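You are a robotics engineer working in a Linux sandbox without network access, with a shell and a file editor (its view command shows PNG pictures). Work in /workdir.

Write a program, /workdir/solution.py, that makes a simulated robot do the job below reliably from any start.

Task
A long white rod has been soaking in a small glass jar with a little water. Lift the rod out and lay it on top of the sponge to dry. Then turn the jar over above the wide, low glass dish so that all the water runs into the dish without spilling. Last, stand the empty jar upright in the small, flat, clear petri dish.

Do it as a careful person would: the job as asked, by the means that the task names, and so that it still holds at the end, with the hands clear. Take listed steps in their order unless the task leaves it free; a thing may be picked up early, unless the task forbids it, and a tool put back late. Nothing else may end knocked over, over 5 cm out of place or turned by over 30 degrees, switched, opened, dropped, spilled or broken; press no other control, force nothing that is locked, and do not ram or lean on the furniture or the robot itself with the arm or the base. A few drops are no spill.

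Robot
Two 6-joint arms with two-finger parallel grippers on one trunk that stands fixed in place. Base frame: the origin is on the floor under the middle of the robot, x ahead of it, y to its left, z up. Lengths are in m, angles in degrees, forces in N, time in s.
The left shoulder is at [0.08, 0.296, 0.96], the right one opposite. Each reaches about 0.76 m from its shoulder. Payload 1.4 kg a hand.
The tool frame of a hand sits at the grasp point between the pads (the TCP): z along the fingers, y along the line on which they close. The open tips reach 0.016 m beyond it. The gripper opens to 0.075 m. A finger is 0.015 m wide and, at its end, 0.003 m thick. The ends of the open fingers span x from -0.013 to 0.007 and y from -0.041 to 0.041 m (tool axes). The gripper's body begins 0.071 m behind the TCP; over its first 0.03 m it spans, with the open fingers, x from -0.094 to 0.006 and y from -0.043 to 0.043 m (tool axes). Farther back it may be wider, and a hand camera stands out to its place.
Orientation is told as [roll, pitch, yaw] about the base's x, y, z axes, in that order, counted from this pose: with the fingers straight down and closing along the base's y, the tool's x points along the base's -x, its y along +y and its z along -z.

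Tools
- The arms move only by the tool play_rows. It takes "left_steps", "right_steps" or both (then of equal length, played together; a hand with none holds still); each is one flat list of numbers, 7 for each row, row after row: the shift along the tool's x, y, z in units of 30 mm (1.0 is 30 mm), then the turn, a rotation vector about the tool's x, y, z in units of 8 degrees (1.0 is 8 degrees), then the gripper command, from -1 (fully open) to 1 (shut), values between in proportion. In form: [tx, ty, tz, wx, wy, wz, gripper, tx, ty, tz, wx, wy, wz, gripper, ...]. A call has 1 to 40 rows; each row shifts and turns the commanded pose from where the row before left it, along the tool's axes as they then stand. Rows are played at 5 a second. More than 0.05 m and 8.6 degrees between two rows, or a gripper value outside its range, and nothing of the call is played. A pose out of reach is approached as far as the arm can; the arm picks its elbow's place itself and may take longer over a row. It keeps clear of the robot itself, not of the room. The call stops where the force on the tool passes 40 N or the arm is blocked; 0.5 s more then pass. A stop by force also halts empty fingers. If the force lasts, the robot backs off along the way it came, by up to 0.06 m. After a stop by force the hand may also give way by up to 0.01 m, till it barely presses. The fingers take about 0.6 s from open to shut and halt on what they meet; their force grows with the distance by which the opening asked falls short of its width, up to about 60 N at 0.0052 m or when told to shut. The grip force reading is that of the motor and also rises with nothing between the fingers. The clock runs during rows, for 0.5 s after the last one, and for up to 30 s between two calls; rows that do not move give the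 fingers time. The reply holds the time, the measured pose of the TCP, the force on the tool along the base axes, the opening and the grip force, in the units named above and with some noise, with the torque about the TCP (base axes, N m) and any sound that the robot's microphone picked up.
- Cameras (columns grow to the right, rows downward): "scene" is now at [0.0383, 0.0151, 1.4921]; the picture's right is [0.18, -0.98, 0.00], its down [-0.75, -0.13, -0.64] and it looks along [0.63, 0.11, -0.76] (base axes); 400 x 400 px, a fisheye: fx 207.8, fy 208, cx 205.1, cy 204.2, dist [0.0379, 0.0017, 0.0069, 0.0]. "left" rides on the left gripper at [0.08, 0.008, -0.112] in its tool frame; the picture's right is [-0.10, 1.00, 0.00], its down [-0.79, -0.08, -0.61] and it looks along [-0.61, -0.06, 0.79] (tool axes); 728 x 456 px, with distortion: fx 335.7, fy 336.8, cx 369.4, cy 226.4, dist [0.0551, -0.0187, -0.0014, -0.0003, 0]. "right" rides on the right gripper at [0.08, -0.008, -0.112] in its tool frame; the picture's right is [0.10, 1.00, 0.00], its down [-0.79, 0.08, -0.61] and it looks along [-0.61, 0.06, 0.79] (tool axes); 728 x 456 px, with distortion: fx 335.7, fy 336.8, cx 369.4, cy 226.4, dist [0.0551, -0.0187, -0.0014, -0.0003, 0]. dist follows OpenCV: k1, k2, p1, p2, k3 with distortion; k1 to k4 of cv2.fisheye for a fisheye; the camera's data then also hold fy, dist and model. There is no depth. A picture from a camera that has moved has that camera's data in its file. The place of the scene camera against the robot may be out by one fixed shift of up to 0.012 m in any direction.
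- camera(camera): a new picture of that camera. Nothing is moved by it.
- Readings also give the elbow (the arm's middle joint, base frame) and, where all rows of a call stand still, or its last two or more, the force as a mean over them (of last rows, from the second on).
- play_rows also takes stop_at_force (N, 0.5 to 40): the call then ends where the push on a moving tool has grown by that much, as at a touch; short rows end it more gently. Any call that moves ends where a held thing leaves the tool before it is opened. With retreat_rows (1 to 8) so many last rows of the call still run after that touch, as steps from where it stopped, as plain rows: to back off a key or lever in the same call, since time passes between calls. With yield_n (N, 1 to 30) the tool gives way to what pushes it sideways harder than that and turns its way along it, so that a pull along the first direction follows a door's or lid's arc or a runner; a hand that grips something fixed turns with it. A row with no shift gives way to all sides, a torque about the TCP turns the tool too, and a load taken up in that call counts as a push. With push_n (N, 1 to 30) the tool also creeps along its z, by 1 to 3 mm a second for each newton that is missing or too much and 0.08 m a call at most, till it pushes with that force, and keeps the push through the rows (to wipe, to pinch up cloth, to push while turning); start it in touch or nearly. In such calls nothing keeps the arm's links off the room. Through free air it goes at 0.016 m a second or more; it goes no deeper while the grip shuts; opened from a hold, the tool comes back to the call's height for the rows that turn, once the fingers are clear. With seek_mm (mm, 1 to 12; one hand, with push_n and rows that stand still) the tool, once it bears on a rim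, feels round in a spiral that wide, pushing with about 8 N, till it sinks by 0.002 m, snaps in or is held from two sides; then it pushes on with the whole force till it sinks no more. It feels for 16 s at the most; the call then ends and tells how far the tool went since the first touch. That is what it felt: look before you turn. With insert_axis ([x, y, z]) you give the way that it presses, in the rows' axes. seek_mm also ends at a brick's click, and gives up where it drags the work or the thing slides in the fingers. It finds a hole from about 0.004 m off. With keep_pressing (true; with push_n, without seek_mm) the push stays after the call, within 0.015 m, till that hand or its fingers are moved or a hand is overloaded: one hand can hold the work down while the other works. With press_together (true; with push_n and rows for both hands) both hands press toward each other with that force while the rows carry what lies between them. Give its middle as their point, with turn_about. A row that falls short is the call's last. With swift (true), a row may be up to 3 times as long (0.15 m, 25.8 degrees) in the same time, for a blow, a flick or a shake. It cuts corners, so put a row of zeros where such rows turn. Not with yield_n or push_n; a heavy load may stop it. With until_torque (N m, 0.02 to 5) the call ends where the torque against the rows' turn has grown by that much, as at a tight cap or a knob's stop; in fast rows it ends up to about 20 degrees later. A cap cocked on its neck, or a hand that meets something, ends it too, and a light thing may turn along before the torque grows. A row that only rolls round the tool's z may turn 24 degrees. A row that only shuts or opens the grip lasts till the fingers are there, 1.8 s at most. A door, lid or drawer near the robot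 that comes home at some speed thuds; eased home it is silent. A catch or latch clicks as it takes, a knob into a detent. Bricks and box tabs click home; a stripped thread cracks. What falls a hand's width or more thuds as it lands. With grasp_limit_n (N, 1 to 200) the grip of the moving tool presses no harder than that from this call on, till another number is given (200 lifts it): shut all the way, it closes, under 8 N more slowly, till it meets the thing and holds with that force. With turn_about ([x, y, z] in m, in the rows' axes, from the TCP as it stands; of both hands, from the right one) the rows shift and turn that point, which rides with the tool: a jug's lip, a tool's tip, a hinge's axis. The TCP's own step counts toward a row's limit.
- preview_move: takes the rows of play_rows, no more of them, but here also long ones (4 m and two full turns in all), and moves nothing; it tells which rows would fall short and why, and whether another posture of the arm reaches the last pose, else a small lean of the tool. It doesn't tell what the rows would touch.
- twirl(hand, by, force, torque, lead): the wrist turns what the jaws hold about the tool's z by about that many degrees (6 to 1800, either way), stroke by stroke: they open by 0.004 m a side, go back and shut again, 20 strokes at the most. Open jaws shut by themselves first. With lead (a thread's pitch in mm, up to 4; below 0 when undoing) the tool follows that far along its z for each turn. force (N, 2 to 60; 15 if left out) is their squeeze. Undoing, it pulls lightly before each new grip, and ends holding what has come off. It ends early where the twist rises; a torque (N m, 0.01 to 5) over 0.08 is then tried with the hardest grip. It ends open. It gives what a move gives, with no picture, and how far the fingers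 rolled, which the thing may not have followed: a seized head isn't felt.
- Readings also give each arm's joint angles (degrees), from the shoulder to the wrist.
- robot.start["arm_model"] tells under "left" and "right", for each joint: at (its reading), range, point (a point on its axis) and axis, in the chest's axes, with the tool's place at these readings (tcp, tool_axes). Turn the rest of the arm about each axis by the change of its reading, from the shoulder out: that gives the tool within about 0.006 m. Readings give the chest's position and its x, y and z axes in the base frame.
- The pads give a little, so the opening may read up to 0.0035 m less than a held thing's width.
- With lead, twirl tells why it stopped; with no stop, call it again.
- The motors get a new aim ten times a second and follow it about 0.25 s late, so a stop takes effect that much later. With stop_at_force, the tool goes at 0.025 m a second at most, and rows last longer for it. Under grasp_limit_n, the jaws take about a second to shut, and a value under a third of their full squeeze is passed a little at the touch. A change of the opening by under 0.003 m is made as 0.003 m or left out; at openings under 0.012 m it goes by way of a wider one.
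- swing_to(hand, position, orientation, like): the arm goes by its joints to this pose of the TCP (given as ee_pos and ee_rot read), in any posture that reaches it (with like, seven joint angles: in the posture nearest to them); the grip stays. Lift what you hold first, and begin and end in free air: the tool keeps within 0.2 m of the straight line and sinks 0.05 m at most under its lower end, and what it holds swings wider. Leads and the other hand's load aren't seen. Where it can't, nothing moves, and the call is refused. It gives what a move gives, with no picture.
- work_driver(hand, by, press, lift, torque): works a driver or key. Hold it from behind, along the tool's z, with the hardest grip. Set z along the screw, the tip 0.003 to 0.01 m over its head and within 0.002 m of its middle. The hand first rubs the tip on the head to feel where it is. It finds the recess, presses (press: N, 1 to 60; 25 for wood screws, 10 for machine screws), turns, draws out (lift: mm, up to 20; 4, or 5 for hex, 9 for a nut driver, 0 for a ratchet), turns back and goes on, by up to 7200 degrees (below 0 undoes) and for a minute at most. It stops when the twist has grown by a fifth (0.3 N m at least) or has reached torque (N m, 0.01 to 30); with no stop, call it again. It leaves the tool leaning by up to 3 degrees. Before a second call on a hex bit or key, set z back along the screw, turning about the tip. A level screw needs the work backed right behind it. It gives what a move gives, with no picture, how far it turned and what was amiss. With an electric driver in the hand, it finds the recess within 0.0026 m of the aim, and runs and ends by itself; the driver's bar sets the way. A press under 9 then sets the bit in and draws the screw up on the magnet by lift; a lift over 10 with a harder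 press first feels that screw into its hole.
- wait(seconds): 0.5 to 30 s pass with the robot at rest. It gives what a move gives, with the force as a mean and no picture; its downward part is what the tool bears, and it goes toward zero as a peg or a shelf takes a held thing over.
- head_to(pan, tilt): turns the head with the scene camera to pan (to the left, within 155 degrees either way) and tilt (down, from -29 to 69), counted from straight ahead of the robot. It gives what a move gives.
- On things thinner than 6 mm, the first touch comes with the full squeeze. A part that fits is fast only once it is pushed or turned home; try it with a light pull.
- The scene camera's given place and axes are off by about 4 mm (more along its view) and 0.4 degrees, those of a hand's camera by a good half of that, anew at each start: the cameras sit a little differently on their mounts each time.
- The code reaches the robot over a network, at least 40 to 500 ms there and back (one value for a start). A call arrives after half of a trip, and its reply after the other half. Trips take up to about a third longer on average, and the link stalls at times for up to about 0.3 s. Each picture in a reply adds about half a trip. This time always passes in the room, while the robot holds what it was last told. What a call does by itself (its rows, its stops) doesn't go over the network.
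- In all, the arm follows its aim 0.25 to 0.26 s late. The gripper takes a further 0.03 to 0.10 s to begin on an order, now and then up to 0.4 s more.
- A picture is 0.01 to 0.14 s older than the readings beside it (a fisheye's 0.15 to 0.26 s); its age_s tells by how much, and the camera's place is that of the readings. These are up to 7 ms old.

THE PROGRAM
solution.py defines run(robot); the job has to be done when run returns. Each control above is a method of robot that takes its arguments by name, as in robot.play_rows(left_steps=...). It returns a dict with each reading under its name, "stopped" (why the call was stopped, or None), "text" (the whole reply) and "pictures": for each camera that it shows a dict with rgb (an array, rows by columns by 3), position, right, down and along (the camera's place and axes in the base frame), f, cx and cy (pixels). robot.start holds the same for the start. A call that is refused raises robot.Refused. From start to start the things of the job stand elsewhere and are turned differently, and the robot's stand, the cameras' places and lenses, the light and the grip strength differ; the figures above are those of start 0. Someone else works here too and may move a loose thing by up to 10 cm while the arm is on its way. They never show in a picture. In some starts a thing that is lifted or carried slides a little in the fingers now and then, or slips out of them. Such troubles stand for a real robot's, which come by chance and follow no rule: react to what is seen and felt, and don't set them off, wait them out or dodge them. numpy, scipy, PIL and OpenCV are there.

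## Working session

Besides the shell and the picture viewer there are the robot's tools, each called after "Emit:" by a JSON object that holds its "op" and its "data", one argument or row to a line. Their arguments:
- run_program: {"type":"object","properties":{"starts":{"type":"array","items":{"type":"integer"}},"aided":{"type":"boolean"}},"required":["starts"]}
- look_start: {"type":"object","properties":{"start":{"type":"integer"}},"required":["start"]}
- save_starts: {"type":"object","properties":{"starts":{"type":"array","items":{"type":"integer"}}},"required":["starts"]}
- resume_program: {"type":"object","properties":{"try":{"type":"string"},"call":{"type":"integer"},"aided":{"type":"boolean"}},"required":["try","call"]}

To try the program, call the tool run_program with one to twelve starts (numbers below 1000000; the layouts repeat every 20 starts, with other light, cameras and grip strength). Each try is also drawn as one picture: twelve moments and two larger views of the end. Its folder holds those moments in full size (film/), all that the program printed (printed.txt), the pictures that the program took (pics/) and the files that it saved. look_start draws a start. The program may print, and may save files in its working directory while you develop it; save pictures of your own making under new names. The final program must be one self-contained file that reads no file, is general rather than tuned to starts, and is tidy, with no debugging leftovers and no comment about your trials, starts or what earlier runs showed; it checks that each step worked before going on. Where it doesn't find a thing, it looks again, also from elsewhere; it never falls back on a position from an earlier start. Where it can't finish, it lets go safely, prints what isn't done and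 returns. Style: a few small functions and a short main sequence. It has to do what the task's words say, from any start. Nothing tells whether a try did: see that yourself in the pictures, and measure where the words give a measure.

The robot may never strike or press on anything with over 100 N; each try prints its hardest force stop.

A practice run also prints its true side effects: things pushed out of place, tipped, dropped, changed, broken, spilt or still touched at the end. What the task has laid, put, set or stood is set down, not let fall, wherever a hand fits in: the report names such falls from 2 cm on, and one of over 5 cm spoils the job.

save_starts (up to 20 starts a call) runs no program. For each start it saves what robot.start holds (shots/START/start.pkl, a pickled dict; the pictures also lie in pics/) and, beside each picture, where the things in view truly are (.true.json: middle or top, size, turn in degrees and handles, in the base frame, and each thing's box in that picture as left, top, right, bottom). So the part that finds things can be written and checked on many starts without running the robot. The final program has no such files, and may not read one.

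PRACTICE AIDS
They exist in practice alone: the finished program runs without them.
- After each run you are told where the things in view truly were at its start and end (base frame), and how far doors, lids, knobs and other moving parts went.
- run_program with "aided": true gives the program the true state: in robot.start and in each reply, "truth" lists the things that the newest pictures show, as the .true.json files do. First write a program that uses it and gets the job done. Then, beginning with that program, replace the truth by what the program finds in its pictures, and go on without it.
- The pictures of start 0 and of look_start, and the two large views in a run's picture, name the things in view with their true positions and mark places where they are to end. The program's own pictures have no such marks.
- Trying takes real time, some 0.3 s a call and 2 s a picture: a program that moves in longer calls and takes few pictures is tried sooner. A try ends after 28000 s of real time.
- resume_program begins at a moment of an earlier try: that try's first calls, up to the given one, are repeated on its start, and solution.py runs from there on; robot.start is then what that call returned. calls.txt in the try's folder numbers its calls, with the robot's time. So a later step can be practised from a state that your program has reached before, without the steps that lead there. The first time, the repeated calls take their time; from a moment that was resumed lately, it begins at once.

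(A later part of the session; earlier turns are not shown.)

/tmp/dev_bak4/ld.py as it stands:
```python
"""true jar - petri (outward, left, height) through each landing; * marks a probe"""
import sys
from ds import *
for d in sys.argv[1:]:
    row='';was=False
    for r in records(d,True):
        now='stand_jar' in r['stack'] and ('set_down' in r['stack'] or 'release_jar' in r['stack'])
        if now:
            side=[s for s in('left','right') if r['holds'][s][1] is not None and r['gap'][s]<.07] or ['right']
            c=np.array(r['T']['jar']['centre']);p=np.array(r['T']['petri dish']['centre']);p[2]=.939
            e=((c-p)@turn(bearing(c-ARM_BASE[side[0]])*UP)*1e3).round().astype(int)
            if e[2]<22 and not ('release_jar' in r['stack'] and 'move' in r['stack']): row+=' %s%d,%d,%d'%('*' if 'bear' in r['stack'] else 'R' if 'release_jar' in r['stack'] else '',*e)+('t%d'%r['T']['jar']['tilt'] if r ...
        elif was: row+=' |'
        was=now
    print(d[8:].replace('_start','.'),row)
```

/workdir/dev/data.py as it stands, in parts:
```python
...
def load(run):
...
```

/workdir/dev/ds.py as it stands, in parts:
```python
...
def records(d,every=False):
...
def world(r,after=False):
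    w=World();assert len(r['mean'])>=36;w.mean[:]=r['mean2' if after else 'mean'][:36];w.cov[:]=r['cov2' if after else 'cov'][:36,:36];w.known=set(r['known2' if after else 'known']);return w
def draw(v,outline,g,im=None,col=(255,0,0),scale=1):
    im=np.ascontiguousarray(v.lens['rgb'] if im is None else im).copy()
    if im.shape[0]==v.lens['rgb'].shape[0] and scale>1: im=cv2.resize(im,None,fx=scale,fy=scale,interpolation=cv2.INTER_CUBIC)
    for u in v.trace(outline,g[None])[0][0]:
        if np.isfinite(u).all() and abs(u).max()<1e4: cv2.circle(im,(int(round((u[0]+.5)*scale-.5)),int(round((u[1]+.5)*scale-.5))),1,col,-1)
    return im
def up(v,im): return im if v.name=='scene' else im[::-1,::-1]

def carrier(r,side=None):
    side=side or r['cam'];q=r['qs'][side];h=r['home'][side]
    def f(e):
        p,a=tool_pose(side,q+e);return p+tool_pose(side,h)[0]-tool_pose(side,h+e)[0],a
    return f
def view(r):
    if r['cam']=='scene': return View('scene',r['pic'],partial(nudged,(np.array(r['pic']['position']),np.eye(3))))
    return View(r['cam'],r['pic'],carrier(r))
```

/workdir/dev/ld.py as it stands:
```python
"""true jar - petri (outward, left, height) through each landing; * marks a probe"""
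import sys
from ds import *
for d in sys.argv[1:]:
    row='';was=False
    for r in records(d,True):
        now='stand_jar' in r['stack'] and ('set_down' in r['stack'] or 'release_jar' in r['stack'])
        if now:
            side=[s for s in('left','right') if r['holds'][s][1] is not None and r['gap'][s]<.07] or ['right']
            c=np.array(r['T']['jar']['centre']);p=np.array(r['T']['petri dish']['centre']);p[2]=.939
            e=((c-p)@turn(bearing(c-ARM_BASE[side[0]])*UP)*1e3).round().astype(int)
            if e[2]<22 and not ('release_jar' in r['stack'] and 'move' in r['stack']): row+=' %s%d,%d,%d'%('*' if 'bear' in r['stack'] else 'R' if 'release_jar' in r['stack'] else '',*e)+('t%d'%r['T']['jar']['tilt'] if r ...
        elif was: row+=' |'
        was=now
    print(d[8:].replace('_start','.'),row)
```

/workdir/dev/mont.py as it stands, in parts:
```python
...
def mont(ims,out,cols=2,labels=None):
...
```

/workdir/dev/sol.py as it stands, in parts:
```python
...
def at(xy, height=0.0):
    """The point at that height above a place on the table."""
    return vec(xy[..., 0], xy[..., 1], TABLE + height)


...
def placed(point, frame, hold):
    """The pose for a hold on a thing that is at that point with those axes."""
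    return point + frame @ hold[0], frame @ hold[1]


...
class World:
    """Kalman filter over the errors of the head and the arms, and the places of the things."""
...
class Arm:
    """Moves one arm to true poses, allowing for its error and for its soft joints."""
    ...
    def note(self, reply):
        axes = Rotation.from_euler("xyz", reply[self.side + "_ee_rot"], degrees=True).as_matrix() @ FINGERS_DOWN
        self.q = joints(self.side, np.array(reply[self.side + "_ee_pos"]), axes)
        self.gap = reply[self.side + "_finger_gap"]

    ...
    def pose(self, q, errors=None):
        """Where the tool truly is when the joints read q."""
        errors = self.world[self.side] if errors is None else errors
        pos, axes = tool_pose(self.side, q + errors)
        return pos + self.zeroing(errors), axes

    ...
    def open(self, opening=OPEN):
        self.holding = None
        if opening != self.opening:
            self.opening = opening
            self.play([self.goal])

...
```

View /workdir/runs/055_start106/film.png

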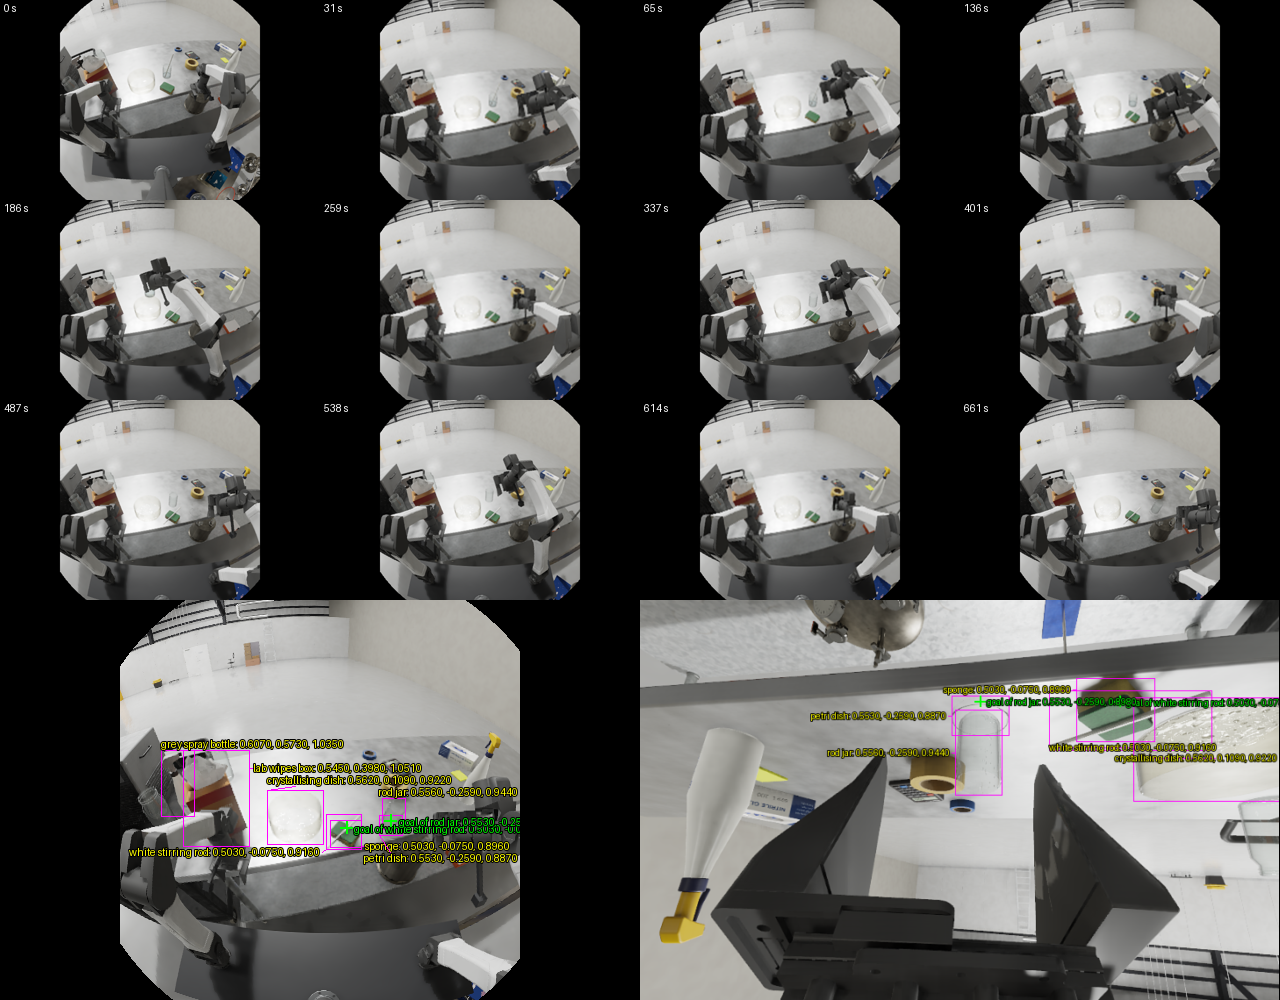

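```bash
cd /workdir/dev; cat sl3.py; cat gv.py | head -40; ls ../runs/055_start106/pics | tail -22 | tr '\n' ' '; python3 - <<'E'
import pickle, numpy as np
from sol import *
np.set_printoptions(precision=1, suppress=True, linewidth=150)
st, L = pickle.load(open('../runs/055_start106/log.pkl','rb'))
class R: start=st
w=World(); a=Arm(R,w,'right')
for e in L:
    if e['n'] in (67,68,69,70,83,86,87,141,142,143,144,147,148,223,224,225,226,227,228,231,232,233,243,247):
        r=e['reply']
        if 'right_ee_pos' not in r: continue
        w.mean=e['mean']; a.note(r); pos,ax=a.pose(a.q)
        t=[t for t in r.get('truth',[]) if t['name']=='rod jar']
        if t: print(e['n'], e['stack'][1:4], ((np.array(t[0]['centre'])-pos)@ax*1000), 'gap',a.gap, np.degrees(a.q), np.degrees(w['right']))
E
```

```text
"""changes of the jar's place in the hand between calls, in the jar's frame (outward, left, up)"""
import sys,os
from ds import *
for d in sys.argv[1:]:
    last=None;out=''
    for r in records(d,True):
        side=[s for s in('left','right') if r['holds'][s][0]=='jar']
        if not side or r['gap'][side[0]]>.068 or r['gap'][side[0]]<.06: last=None;continue
        s=side[0]
        if r['name']!='play_rows' or not any(t['name']=='rod jar' for t in r['reply'].get('truth',[])): continue
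        if last is None: e=world(r)[s];h=r['holds'][s][1]
        pos,axes=carrier(r,s)(e);fr=axes@h[1].T
        c=(np.array(r['T']['jar']['centre'])-pos)@fr*1e3;tl=np.degrees(np.arccos(fr[2,2]))
        if last is not None and np.abs(c-last[0]).max()>6.5:
            out+=' %d%s%s t%s/%.0f'%(r['n'],[x for x in r['stack'] if x in('lift_jar','pour','hover','set_down','lower','find','run','_run','empty_jar','put_jar_in_petri_dish','let_go')][0][:2],(c-last[0]).round().astype(int).tolist(),r['T']['jar']['tilt'],tl)
        last=c,
    if out: print(d[8:].replace('_start','.'),out.replace(', ',','))
import sys,pickle,numpy as np,cv2
from sol import *
from mont import mont
def gauges(d):
    st,L=pickle.load(open(d+'/log.pkl','rb'))
    for i,e in enumerate(L):
        if e['name']=='camera' and 'gauge_jar' in e['stack']:
            side=e['args']['camera']; r=e['reply']
            k=i
            while side+'_ee_pos' not in L[k]['reply']: k-=1
            rr=L[k]['reply']
            axes=Rotation.from_euler("xyz",rr[side+"_ee_rot"],degrees=True).as_matrix()@FINGERS_DOWN
            q=joints(side,np.array(rr[side+"_ee_pos"]),axes)
            yield e['n'],side,r['pictures'][side],q,e['holds'][side][1],L[i+1]['holds'][side][1]
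def jview(side,pic,q,hold):
    view=View(side,pic,q);pos,axes=tool_pose(side,q)
    view.pivot, twist = at(np.zeros(2)) + hold[0], hold[1] @ axes.T
    view.eye, view.axes, view.q = view.pivot + twist @ (view.eye - pos), twist @ view.axes, None
    return view
if __name__=='__main__':
    from ds import draw
    ims=[];lab=[]
    for d in sys.argv[1:]:
        for n,side,pic,q,h0,h1 in gauges(d):
            v=jview(side,pic,q,h1)
            im=draw(v,held_jar_outline,np.zeros(8))[::-1,::-1][150:,200:540]
            ims.append(im);lab.append('%s %d %.1f'%(d[-3:],n,h1[0][2]*1000))
    mont(ims,'/tmp/a.png',5,lab)
256_right.json 256_right.png 266_scene.json 266_scene.png 267_right.json 267_right.png 271_right.json 271_right.png 282_right.json 282_right.png 293_scene.json 293_scene.png 294_right.json 294_right.png 296_scene.json 296_scene.png 297_right.json 297_right.png 299_scene.json 299_scene.png 300_right.json 300_right.png 67 ['open', 'grasp', 'take_jar'] [-7.3  0.2 -5.7] gap 0.0627 [18.3 36.1 83.4 -1.5 10.2 -3.3] [ 0.6  1.2  0.1  5.4 -0.7 -3.2]
68 ['bear', 'lift_jar', 'take_jar'] [-5.6  0.5 -5.6] gap 0.0627 [18.3 36.1 83.3 -1.6  9.8 -3. ] [ 0.6  1.2  0.1  5.4 -0.7 -3.2]
69 ['move', 'lift_jar', 'take_jar'] [-4.4  1.5 -5.2] gap 0.0627 [18.3 34.2 75.1  9.6  9.9 -3.2] [ 0.6  1.2  0.1  5.4 -0.7 -3.2]
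70 ['travel', 'pour', 'empty_jar'] [ 2.4  4.1 -2.8] gap 0.0626 [38.7 37.6 35.9 40.5  0.2  3.4] [ 0.6  1.2  0.1  5.4 -0.7 -3.2]
83 ['travel', 'look', '<genexpr>'] [18.2  1.1 12. ] gap 0.0626 [  3.9 -17.7  93.1  64.    1.7   2.2] [ 0.5  0.9 -0.4  3.9 -1.5 -3.1]
86 ['travel', 'hover', 'stand_jar'] [16.   0.1 11.6] gap 0.0626 [  4.2   6.3 103.4  10.5   1.1   2.1] [ 0.2  0.7 -0.9  4.3 -0.9 -2.4]
87 ['settle', '_s', 'hover'] [16.4 -0.3 11.8] gap 0.0626 [  4.2   6.3 103.1  10.5   1.    2.1] [ 0.2  0.7 -0.9  4.3 -0.9 -2.4]
141 ['open', 'grasp', 'take_jar'] [-4.8 -1.7 -7.3] gap 0.0626 [18.2 37.  82.1 -0.5 10.5 -3.3] [ 0.7  1.2 -0.2  4.7 -0.8 -3.3]
142 ['bear', 'lift_jar', 'take_jar'] [-3.8 -1.2 -7.2] gap 0.0626 [18.2 37.  82.  -0.4 10.5 -3.3] [ 0.7  1.2 -0.2  4.7 -0.8 -3.3]
143 ['move', 'lift_jar', 'take_jar'] [-2.4 -0.9 -6.8] gap 0.0626 [18.2 35.1 73.6 11.  10.4 -3.2] [ 0.7  1.2 -0.2  4.7 -0.8 -3.3]
144 ['travel', 'look', '<genexpr>'] [ 4.6  1.  -5.3] gap 0.0626 [  4.8 -18.5  94.4  62.2   0.6   3.7] [ 0.7  1.2 -0.2  4.7 -0.8 -3.3]
147 ['travel', 'hover', 'stand_jar'] [ 6.   0.7 -0. ] gap 0.0626 [  4.4   7.  103.   10.9   1.2   2.5] [ 0.6  0.6 -0.8  4.1 -1.1 -2.4]
148 ['settle', '_s', 'hover'] [6.2 0.2 1. ] gap 0.0626 [  4.3   7.  102.5  10.8   1.    2.5] [ 0.6  0.6 -0.8  4.1 -1.1 -2.4]
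223 ['settle', '_s', 'reach'] [-8.6 -1.  38. ] gap 0.0746 [ 12.   50.   56.   17.6  33.5 -20.3] [ 1.1 -0.1  0.5  3.5 -1.8 -1.8]
224 ['move', 'reach', 'take_jar'] [-8.9 -1.2 -6.8] gap 0.0746 [ 14.4  61.5  40.   21.2  31.8 -18.7] [ 1.1 -0.1  0.5  3.5 -1.8 -1.8]
225 ['open', 'grasp', 'take_jar'] [-9.  -2.9 -6.8] gap 0.0654 [ 14.4  61.   41.1  20.4  31.6 -18.4] [ 1.1 -0.1  0.5  3.5 -1.8 -1.8]
226 ['bear', 'lift_jar', 'take_jar'] [-7.9 -2.5 -7. ] gap 0.0654 [ 14.4  61.4  39.7  21.6  31.2 -18.5] [ 1.1 -0.1  0.5  3.5 -1.8 -1.8]
227 ['move', 'lift_jar', 'take_jar'] [-4.1  0.1 -7.5] gap 0.0654 [ 14.5  60.5  30.8  32.4  31.  -18.5] [ 1.1 -0.1  0.5  3.5 -1.8 -1.8]
228 ['travel', 'look', '<genexpr>'] [-11.8   1.8  -3. ] gap 0.0653 [  5.1 -15.8  92.   64.9   1.2   2.4] [ 1.1 -0.1  0.5  3.5 -1.8 -1.8]
231 ['travel', 'hover', 'stand_jar'] [-14.1   0.1   2.3] gap 0.063 [  4.7   4.9 107.3   5.9   0.4   2.4] [ 0.9  0.1 -0.   3.7 -1.  -2.4]
232 ['settle', '_s', 'hover'] [-13.8   0.1   2.8] gap 0.063 [  4.3   5.2 106.9   5.5   0.7   2.4] [ 0.9  0.1 -0.   3.7 -1.  -2.4]
233 ['settle', '_s', 'hover'] [-14.4  -0.5   2.1] gap 0.063 [  4.3   5.3 106.5   5.6   0.5   2.6] [ 0.9  0.1 -0.   3.7 -1.  -2.4]
243 ['move', 'm', 'lower'] [-14.4  -0.3   2.6] gap 0.063 [  4.2   9.9 117.4  -9.9   0.7   2.5] [ 0.9  0.1 -0.   3.7 -1.  -2.4]
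247 ['move', 'm', 'lower'] [-14.8  -1.1   2.8] gap 0.063 [  4.3  11.6 119.8 -14.2   0.6   2.5] [ 0.9  0.1 -0.   3.7 -1.  -2.4]
```

```bash
cd /workdir/dev; cat ds.py; cat mont.py; sed -n 1,60p gt6.py; cat sc.py | head -30
```

```text
"""records: one per picture of the logged runs (new program)"""
import pickle,glob,re,numpy as np,sol
from sol import *
NM={'sponge':'sponge','jar':'rod jar','dish':'crystallising dish','petri dish':'petri dish','rod':'white stirring rod'}
def qof(r,side):
    axes=Rotation.from_euler("xyz",r[side+"_ee_rot"],degrees=True).as_matrix()@FINGERS_DOWN
    return joints(side,np.array(r[side+"_ee_pos"]),axes)
def records(d,every=False):
    st,L=pickle.load(open(d+'/log.pkl','rb'))
    q={};gap={};T={}
    def note(r):
        for side in ('left','right'):
            if side+'_ee_pos' in r: q[side]=qof(r,side);gap[side]=r[side+'_finger_gap']
        for t in r.get('truth',[]):
            for k,n in NM.items():
                if t['name']==n: T[k]=t
    note(st);home=dict(q)
    for i,e in enumerate(L):
        note(e['reply'])
        if e['name']=='camera' or every:
            c=e['args'].get('camera'); nxt=L[min(i+1,len(L)-1)]
            yield dict(home=home,run=d,n=e['n'],name=e['name'],cam=c,pic=e['reply']['pictures'][c] if c else None,q=q.get(c),qs=dict(q),gap=dict(gap),stack=e['stack'],mean=e['mean'],cov=e['cov'],mean2=nxt['mean'],cov2=nxt['cov'],known=e['known'],known2=nxt['known'],holds=e['holds'],holds2=nxt['holds'],T=dict(T),reply=e['reply'])
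def world(r,after=False):
    w=World();assert len(r['mean'])>=36;w.mean[:]=r['mean2' if after else 'mean'][:36];w.cov[:]=r['cov2' if after else 'cov'][:36,:36];w.known=set(r['known2' if after else 'known']);return w
def draw(v,outline,g,im=None,col=(255,0,0),scale=1):
    im=np.ascontiguousarray(v.lens['rgb'] if im is None else im).copy()
    if im.shape[0]==v.lens['rgb'].shape[0] and scale>1: im=cv2.resize(im,None,fx=scale,fy=scale,interpolation=cv2.INTER_CUBIC)
    for u in v.trace(outline,g[None])[0][0]:
        if np.isfinite(u).all() and abs(u).max()<1e4: cv2.circle(im,(int(round((u[0]+.5)*scale-.5)),int(round((u[1]+.5)*scale-.5))),1,col,-1)
    return im
def up(v,im): return im if v.name=='scene' else im[::-1,::-1]

def carrier(r,side=None):
    side=side or r['cam'];q=r['qs'][side];h=r['home'][side]
    def f(e):
        p,a=tool_pose(side,q+e);return p+tool_pose(side,h)[0]-tool_pose(side,h+e)[0],a
    return f
def view(r):
    if r['cam']=='scene': return View('scene',r['pic'],partial(nudged,(np.array(r['pic']['position']),np.eye(3))))
    return View(r['cam'],r['pic'],carrier(r))
import sys,numpy as np,glob
from PIL import Image,ImageDraw
def mont(ims,out,cols=2,labels=None):
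    h=max(i.shape[0] for i in ims);w=max(i.shape[1] for i in ims)
    rows=-(-len(ims)//cols);M=np.zeros((rows*h,cols*w,3),np.uint8)
    for k,i in enumerate(ims):
        if i.ndim==2:i=np.dstack([i]*3)
        M[k//cols*h:k//cols*h+i.shape[0],k%cols*w:k%cols*w+i.shape[1]]=i[...,:3]
    I=Image.fromarray(M);d=ImageDraw.Draw(I)
    if labels:
        for k,l in enumerate(labels): d.text((k%cols*w+3,k//cols*h+3),l,fill=(255,0,0))
    I.save(out)
if __name__=='__main__':
    fs=sys.argv[3:]
    ims=[np.array(Image.open(f).convert('RGB')) for f in fs]
    ims=[i[::-1,::-1] if i.shape[1]==728 else i for i in ims]
    mont(ims,sys.argv[1],int(sys.argv[2]),[f.split('/')[-1] for f in fs])
import sys
from ds import *
np.set_printoptions(precision=1,suppress=True,linewidth=170)
def gauge(r,hold):
    v=view(r);o=partial(held_jar_outline,hold[0][2]);v.carrier=partial(nudged,placed(at(np.zeros(2)),np.eye(3),hold))
    mean,cov=np.zeros(8),np.diag([0.002,0.002,0.003,0.7*DEG,3*DEG,0.1*DEG,1e-5,1e-5])**2
    g,s=search(v,o,mean,cov,shown=1.0);s0=v.match(o,mean[None],1.5,1.0)[0]
    return s,s0,nudged(hold,refine(v,o,g,mean,cov)[0][:6])
def base_err(h,t):
    b=-h[0]@h[1];return (t[0]+t[1]@b)*1000
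for d in sys.argv[1:]:
    for r in records(d):
        if 'gauge_jar' not in r['stack']: continue
        if 'take_jar' in r['stack']: t=r['holds'][r['cam']][1]
        row=''
        for p in (0,7,-7):
            s,s0,h=gauge(r,nudged(t,np.array([0,0,0,0,p*DEG,0])))
            row+=' | %.2f %+.2f %s'%(s,s-s0,base_err(h,t).round().astype(int))
        print(d[8:].replace('_start','.'),r['n'],r['cam'][0],'T' if 'take_jar' in r['stack'] else 'S',row,flush=True)
import sys,re,collections,numpy as np
np.set_printoptions(precision=2,suppress=True,linewidth=170)
S=collections.defaultdict(list)
TARGET={'take_rod':'rod in jar','lay_rod':'sponge','take_jar':'jar','stand_jar':'petri dish'}
for d in sys.argv[1:]:
    st=''
    for l in open(d+'/dbg.txt'):
        if l.startswith('=='): st=l.split()[-1].split('>')[-1]
        m=re.match(r'\s+loc (\d+) (\w+) (.*?) (OK|--|JUMP) \[(.*?)\]',l)
        if m and m[2]!='scene' and TARGET.get(st)==m[3]: S[st,m[2]].append(float(m[5].split(',')[0]))
        m=re.match(r'\s+gauge \d+ \[(.*?)\]',l)
        if m: S['gauge',st].append(float(m[1]))
for k,v in sorted(S.items()): print(k,len(v),np.sort(v)[:14],np.median(v))
```

```bash
cd /workdir/dev; grep -h "gauge " ../runs/0[345]*/dbg.txt | grep -o "\[0\.[0-9]*\]" | sort | uniq -c | tr '\n' ' '; echo; grep "gauge " ../runs/0[345]*/dbg.txt | grep -E "\[0\.[0-4][0-9]*\]" | cut -c9-130; python3 ld.py ../runs/055* ../runs/051* | cut -c1-200
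```

```text
      2 [0.37]       1 [0.39]       2 [0.41]       1 [0.42]       1 [0.43]       4 [0.44]       6 [0.45]       6 [0.46]       4 [0.47]       4 [0.48]       3 [0.49]       1 [0.4]       4 [0.51]       4 [0.52]       9 [0.53]       3 [0.54]       4 [0.55]      10 [0.56]       5 [0.57]       6 [0.58]       5 [0.59]       2 [0.5]       9 [0.61]       9 [0.62]      13 [0.63]       9 [0.64]       4 [0.65]       4 [0.66]       5 [0.67]       7 [0.68]       4 [0.69]       5 [0.6]       4 [0.72]       3 [0.73]       4 [0.74]       4 [0.75]       1 [0.76]       1 [0.77]       2 [0.78]       2 [0.79]       3 [0.7]       2 [0.81]       1 [0.82]       2 [0.83]       1 [0.89]       2 [0.8] 
030_start17/dbg.txt:  gauge 93 [0.41] None hold [ 1.4  0.1 77. ] pitch 33.9 roll 0.7 jar at [0.471 0.121 1.111] tilt 3.8
030_start17/dbg.txt:  gauge 102 [0.49] None hold [ 4.3 -0.4 75.6] pitch 29.8 roll 0.0 jar at [ 0.372 -0.223  1.096] tilt 2
030_start2/dbg.txt:  gauge 73 [0.41] None hold [ 4.6  2.8 58.4] pitch 35.2 roll 0.2 jar at [0.518 0.073 1.12 ] tilt 5.2
030_start3/dbg.txt:  gauge 65 [0.46] None hold [ 4.2  1.5 66.5] pitch 33.3 roll 0.2 jar at [0.668 0.022 0.933] tilt 0.4
030_start3/dbg.txt:  gauge 128 [0.4] None hold [ 3.6  1.2 97.3] pitch 25.6 roll -0.2 jar at [ 0.411 -0.222  1.081] tilt 27
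030_start3/dbg.txt:  gauge 142 [0.45] None hold [ 3.2  1.1 97.3] pitch 25.2 roll 0.1 jar at [ 0.626 -0.174  0.966] tilt 0.
030_start5/dbg.txt:  gauge 79 [0.46] None hold [ 4.9 -0.6 74.6] pitch 41.2 roll -0.1 jar at [0.499 0.093 1.11 ] tilt 11.4
030_start8/dbg.txt:  gauge 256 [0.47] None hold [ 6.6 -0.6 59. ] pitch 29.9 roll 1.0 jar at [ 0.623 -0.25   0.939] tilt 3.
030_start8/dbg.txt:  gauge 262 [0.46] None hold [ 6.  -1.  62.4] pitch 30.6 roll 0.7 jar at [ 0.434 -0.265  1.115] tilt 18
030_start8/dbg.txt:  gauge 267 [0.48] None hold [ 7.2 -0.4 70. ] pitch 29.8 roll 0.9 jar at [ 0.626 -0.252  0.956] tilt 0.
030_start8/dbg.txt:  gauge 297 [0.49] None hold [-0.2 -0.4 56.2] pitch 35.2 roll 0.1 jar at [ 0.634 -0.253  0.944] tilt 1.
031_start17/dbg.txt:  gauge 93 [0.44] None hold [ 1.  -1.4 68.3] pitch 27.1 roll 0.5 jar at [0.639 0.057 0.929] tilt 1.8
031_start17/dbg.txt:  gauge 122 [0.45] None hold [ 0.1 -1.3 69.3] pitch 29.1 roll 1.2 jar at [ 0.572 -0.164  0.958] tilt 1
031_start17/dbg.txt:  gauge 166 [0.46] None hold [ 4.3 -1.5 65.8] pitch 29.7 roll 0.3 jar at [ 0.572 -0.156  0.939] tilt 2
031_start3/dbg.txt:  gauge 66 [0.45] None hold [ 0.3  2.  61.6] pitch 33.4 roll -0.1 jar at [0.677 0.019 0.936] tilt 0.9
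031_start3/dbg.txt:  gauge 138 [0.45] None hold [-0.4 -0.9 83.2] pitch 29.5 roll 0.0 jar at [ 0.634 -0.175  0.964] tilt 0.
032_start2/dbg.txt:  gauge 132 [0.47] None hold [ 3.7  0.  88.4] pitch 23.5 roll 0.0 jar at [ 0.582 -0.021  0.935] tilt 0.
032_start3/dbg.txt:  gauge 158 [0.48] None hold [ 3.6  0.  94.2] pitch 26.5 roll 0.0 jar at [ 0.627 -0.179  0.961] tilt 0.
037_start17/dbg.txt:  gauge 97 [0.45] None hold [ 2.9 -0.4 64.8] pitch 27.2 roll 0.1 jar at [ 0.574 -0.161  0.965] tilt 0.
037_start23/dbg.txt:  gauge 141 [0.47] None hold [ 2.3 -0.  88.3] pitch 25.4 roll -0.1 jar at [ 0.632 -0.177  0.961] tilt 
037_start3/dbg.txt:  gauge 143 [0.49] None hold [ 2.1 -0.5 94.3] pitch 25.0 roll 0.2 jar at [ 0.629 -0.178  0.962] tilt 0.
039_start11/dbg.txt:  gauge 83 [0.46] None hold [ 3.4 -0.4 66.1] pitch 32.9 roll 0.2 jar at [ 0.546 -0.244  0.99 ] tilt 0.
039_start11/dbg.txt:  gauge 98 [0.44] None hold [  3.1  -0.7 115.5] pitch 32.4 roll 0.3 jar at [ 0.539 -0.245  0.983] tilt
040_start12/dbg.txt:  gauge 78 [0.44] None hold [ 2.5  1.2 67.5] pitch 38.1 roll 0.2 jar at [ 0.592 -0.242  1.013] tilt 0.
041_start17/dbg.txt:  gauge 84 [0.48] None hold [ 3.2 -0.5 63.2] pitch 27.7 roll 0.1 jar at [ 0.566 -0.152  1.01 ] tilt 0.
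041_start26/dbg.txt:  gauge 251 [0.47] None hold [ 3.7  1.3 62.6] pitch 37.5 roll 0.0 jar at [ 0.551 -0.262  1.015] tilt 0
051_start3/dbg.txt:  gauge 132 [0.46] None hold [ 1.   0.7 90. ] pitch 26.4 roll 0.0 jar at [ 0.632 -0.179  0.991] tilt 0.
052_start5/dbg.txt:  gauge 111 [0.45] None hold [ 0.9 -0.4 65. ] pitch 41.3 roll 0.4 jar at [ 0.666 -0.22   1.012] tilt 1.
052_start5/dbg.txt:  gauge 164 [0.39] None hold [-0.4  0.1 45. ] pitch 46.4 roll -0.1 jar at [ 0.664 -0.221  1.033] tilt 0
052_start5/dbg.txt:  gauge 237 [0.43] None hold [-1.4 -0.3 45. ] pitch 47.3 roll -0.2 jar at [ 0.665 -0.219  1.032] tilt 1
055_start106/dbg.txt:  gauge 234 [0.37] None hold [-0.1  0.  45. ] pitch 31.3 roll 0.0 jar at [ 0.551 -0.258  1.033] tilt 
055_start115/dbg.txt:  gauge 155 [0.37] None hold [-0.4 -0.1 45. ] pitch 38.6 roll 0.0 jar at [ 0.536 -0.108  1.034] tilt 
055_start117/dbg.txt:  gauge 92 [0.42] None hold [ 0.8  0.2 75. ] pitch 29.1 roll 0.2 jar at [ 0.579 -0.166  1.002] tilt 0
055_start118/dbg.txt:  gauge 78 [0.44] None hold [ 1.9 -0.6 45. ] pitch 34.7 roll 0.1 jar at [ 0.563 -0.174  1.033] tilt 0
055_start118/dbg.txt:  gauge 95 [0.48] None hold [ 4.  -1.1 45. ] pitch 35.9 roll 0.2 jar at [ 0.639 -0.018  1.031] tilt 1
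055.100  -2,-6,19 -2,-6,13 -2,-6,6 -2,-6,1 -2,-6,0 *-2,-6,0 *-1,-6,0 R-1,-6,0 |
055.102  1,4,7 0,3,1 0,2,0 -2,4,1 -3,3,0 *-3,3,0 *-3,3,0 R-3,3,0 |
055.103  5,-5,19 6,-5,12 7,-6,8 5,-5,0 5,-5,0 *5,-5,0 *5,-5,0 R5,-5,0 |
055.106  4,1,1 4,0,0 *4,0,0 *4,0,0 | 4,0,8 5,0,2 6,0,1 4,0,0 *4,1,0 *4,1,0 | 15,0,14 16,0,10 15,0,10 16,0,10 *16,0,10 *16,0,10 R3,0,5t13 |
055.107  2,1,12 2,1,7 3,-1,0 4,-1,0 *4,-1,0 *4,-1,0 R3,-2,0 |
055.108  3,2,18 3,2,13 3,2,10 2,2,5 2,2,4 *-2,1,0 *-3,1,0 R-3,1,0 |
055.109  1,0,15 1,0,8 1,0,1 3,-2,0 3,-2,0 *3,-2,0 *3,-2,0 R3,-2,0 |
055.110  1,0,10 1,0,3 2,0,0 2,0,0 *2,0,0 *3,0,0 R1,-1,0 |
055.115  -2,0,2t4 -2,0,1t3 *-2,0,1t3 *-2,0,1 | 7,-1,20 7,-1,12 7,-1,8 8,0,6 *2,0,0 *2,0,0 R2,0,0 |
055.117  0,-3,16 -2,-4,7 0,-3,3 0,-3,2 *-2,-4,1 *-1,-4,1 R0,-4,0 |
055.118  -13,-3,4t9 -9,-2,3t6 *-9,-2,2t5 *-8,-2,2t5 | 4,0,6 3,1,0 2,0,1 3,1,0 *3,1,0 *3,1,0 | -3,1,2t4 -3,2,0 *-3,2,0 *-3,1,0 | 0,-2,8 2,-1,2 0,-1,1 1,-1,1 *0,-1,1 *0,-1,1 R2,0,0 |
055.119  6,-1,0 5,-2,0 6,-2,1 *7,-2,1 *7,-2,1 | 1,-2,16 1,-2,7 1,-2,0 1,-2,0 *1,-2,0 *1,-2,0 R2,-1,0 |
051.11  3,-1,0 2,-1,1 1,-1,0 *1,-1,0 *1,0,0 | 0,1,11 0,1,4 -1,0,1 -2,0,1t3 -4,-1,1 *-5,0,0 *-4,-1,0 | 0,-3,15 0,-3,8 0,-3,1 -1,-3,1 -1,-3,0 *0,-3,0 *-1,-3,0 R-1,-4,0 |
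051.13  1,-2,20 0,-3,12 2,-2,5 1,-2,4 *-3,-3,0 *-2,-2,0 R-3,-3,0 |
051.14  3,-3,17 4,-3,10 3,-3,3 2,-3,1 *2,-3,1 *2,-3,1 R1,-2,0 |
051.16  -1,-2,18 0,-2,9 -1,-2,1 -1,-2,1 *-1,-2,1 *0,-2,1 R1,-2,0 |
051.2  2,-4,13 1,-3,1 2,-4,0 1,-4,0 -2,-4,0 *-2,-4,0 *-2,-4,0 R-2,-4,0 |
051.26  3,0,1 1,0,1 -1,0,1 *-1,0,0 *-1,0,0 | -1,2,20 0,2,13 0,2,7 -1,2,0 -1,2,0 *-1,2,0 *-1,2,0 R-1,2,0 |
051.3  2,0,21 2,0,12 2,0,7 3,-1,0 3,-1,0 *3,-1,0 *3,-1,0 R3,-1,0 |
051.7  7,-1,17 6,-1,6 6,-1,0 6,-1,0 6,-1,1 *7,-1,0 *6,-1,0 R6,-1,0 |
```

```bash
cd /workdir/dev; cat > g7.py <<'E'
import sys
from ds import *
from mont import mont
ims=[];lab=[]
for d in sys.argv[1:]:
    for r in records(d):
        if 'gauge_jar' not in r['stack']: continue
        h=r['holds2'][r['cam']][1]
        v=view(r);o=partial(held_jar_outline,h[0][2]);v.carrier=partial(nudged,placed(at(np.zeros(2)),np.eye(3),h))
        im=up(v,draw(v,o,np.zeros(8)))[100:,190:530]
        ims.append(im);lab.append('%s %d h%.0f'%(d[-3:],r['n'],h[0][2]*1000))
print(r['T']['jar'])
mont(ims,'/tmp/a.png',5,lab)
E
python3 g7.py ../runs/055_start106 ../runs/055_start118 ../runs/055_start115 | tail -3
```

```text
{'name': 'rod jar', 'centre': [0.536, -0.109, 0.939], 'size': [0.066, 0.066, 0.11], 'yaw': -49.0, 'tilt': 0, 'foot_top_z': [0.884, 0.994]}
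```

View /tmp/a.png

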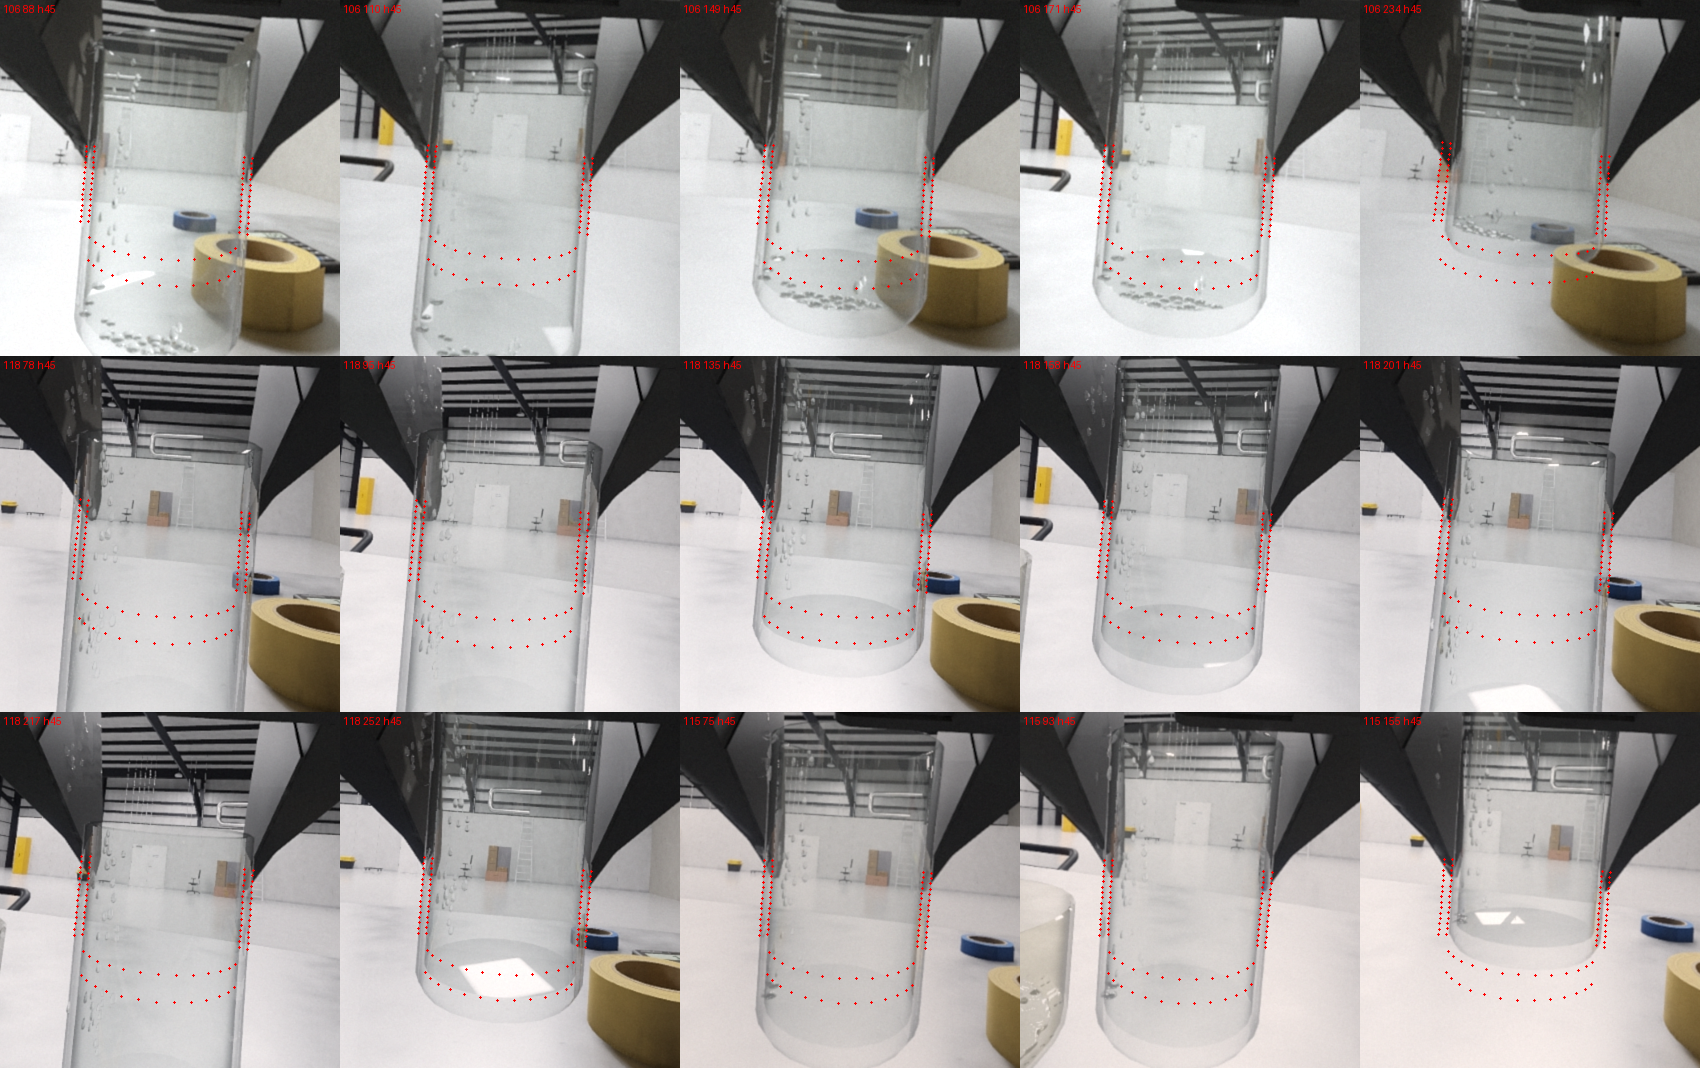

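```bash
cd /workdir/dev; nproc; cat > g8.py <<'E'
"""dataset of pictures with the jar in the hand"""
from ds import *
import glob
D=[]
for d in sorted(glob.glob('../runs/04[0-9]*')+glob.glob('../runs/05*')):
    try:
        for r in records(d):
            s=r['cam']
            if s=='scene' or r['holds'][s][0]!='jar' or not .06<r['gap'][s]<.068 or 'jar' not in r['T']: continue
            if not any(t['name']=='rod jar' for t in r['reply'].get('truth',[])): continue
            pos,axes=carrier(r)(world(r,True)[s])
            kind='G' if 'gauge_jar' in r['stack'] else 'L' if 'look' in r['stack'] else 'S'
            D.append(dict(tag=d[8:].replace('_start','.')+'/%d'%r['n'],kind=kind,cam=s,pic=r['pic'],qs=r['qs'],home=r['home'],hold=r['holds'][s][1],hold2=r['holds2'][s][1],pose=(pos,axes),T=r['T']['jar']))
    except Exception as e: print(d,repr(e)[:80])
pickle.dump(D,open('g8.pkl','wb'))
import collections;print(len(D),collections.Counter((x['kind'],int(x['hold'][0][2]*100)) for x in D))
E
python3 g8.py
```

```text
2
208 Counter({('G', 4): 44, ('G', 6): 37, ('L', 4): 27, ('S', 4): 26, ('L', 6): 18, ('S', 6): 16, ('L', 5): 4, ('G', 5): 4, ('S', 5): 4, ('L', 9): 4, ('G', 9): 4, ('S', 9): 4, ('L', 8): 3, ('G', 8): 3, ('S', 8): 3, ('L', 7): 3, ('G', 7): 2, ('S', 7): 2})
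```

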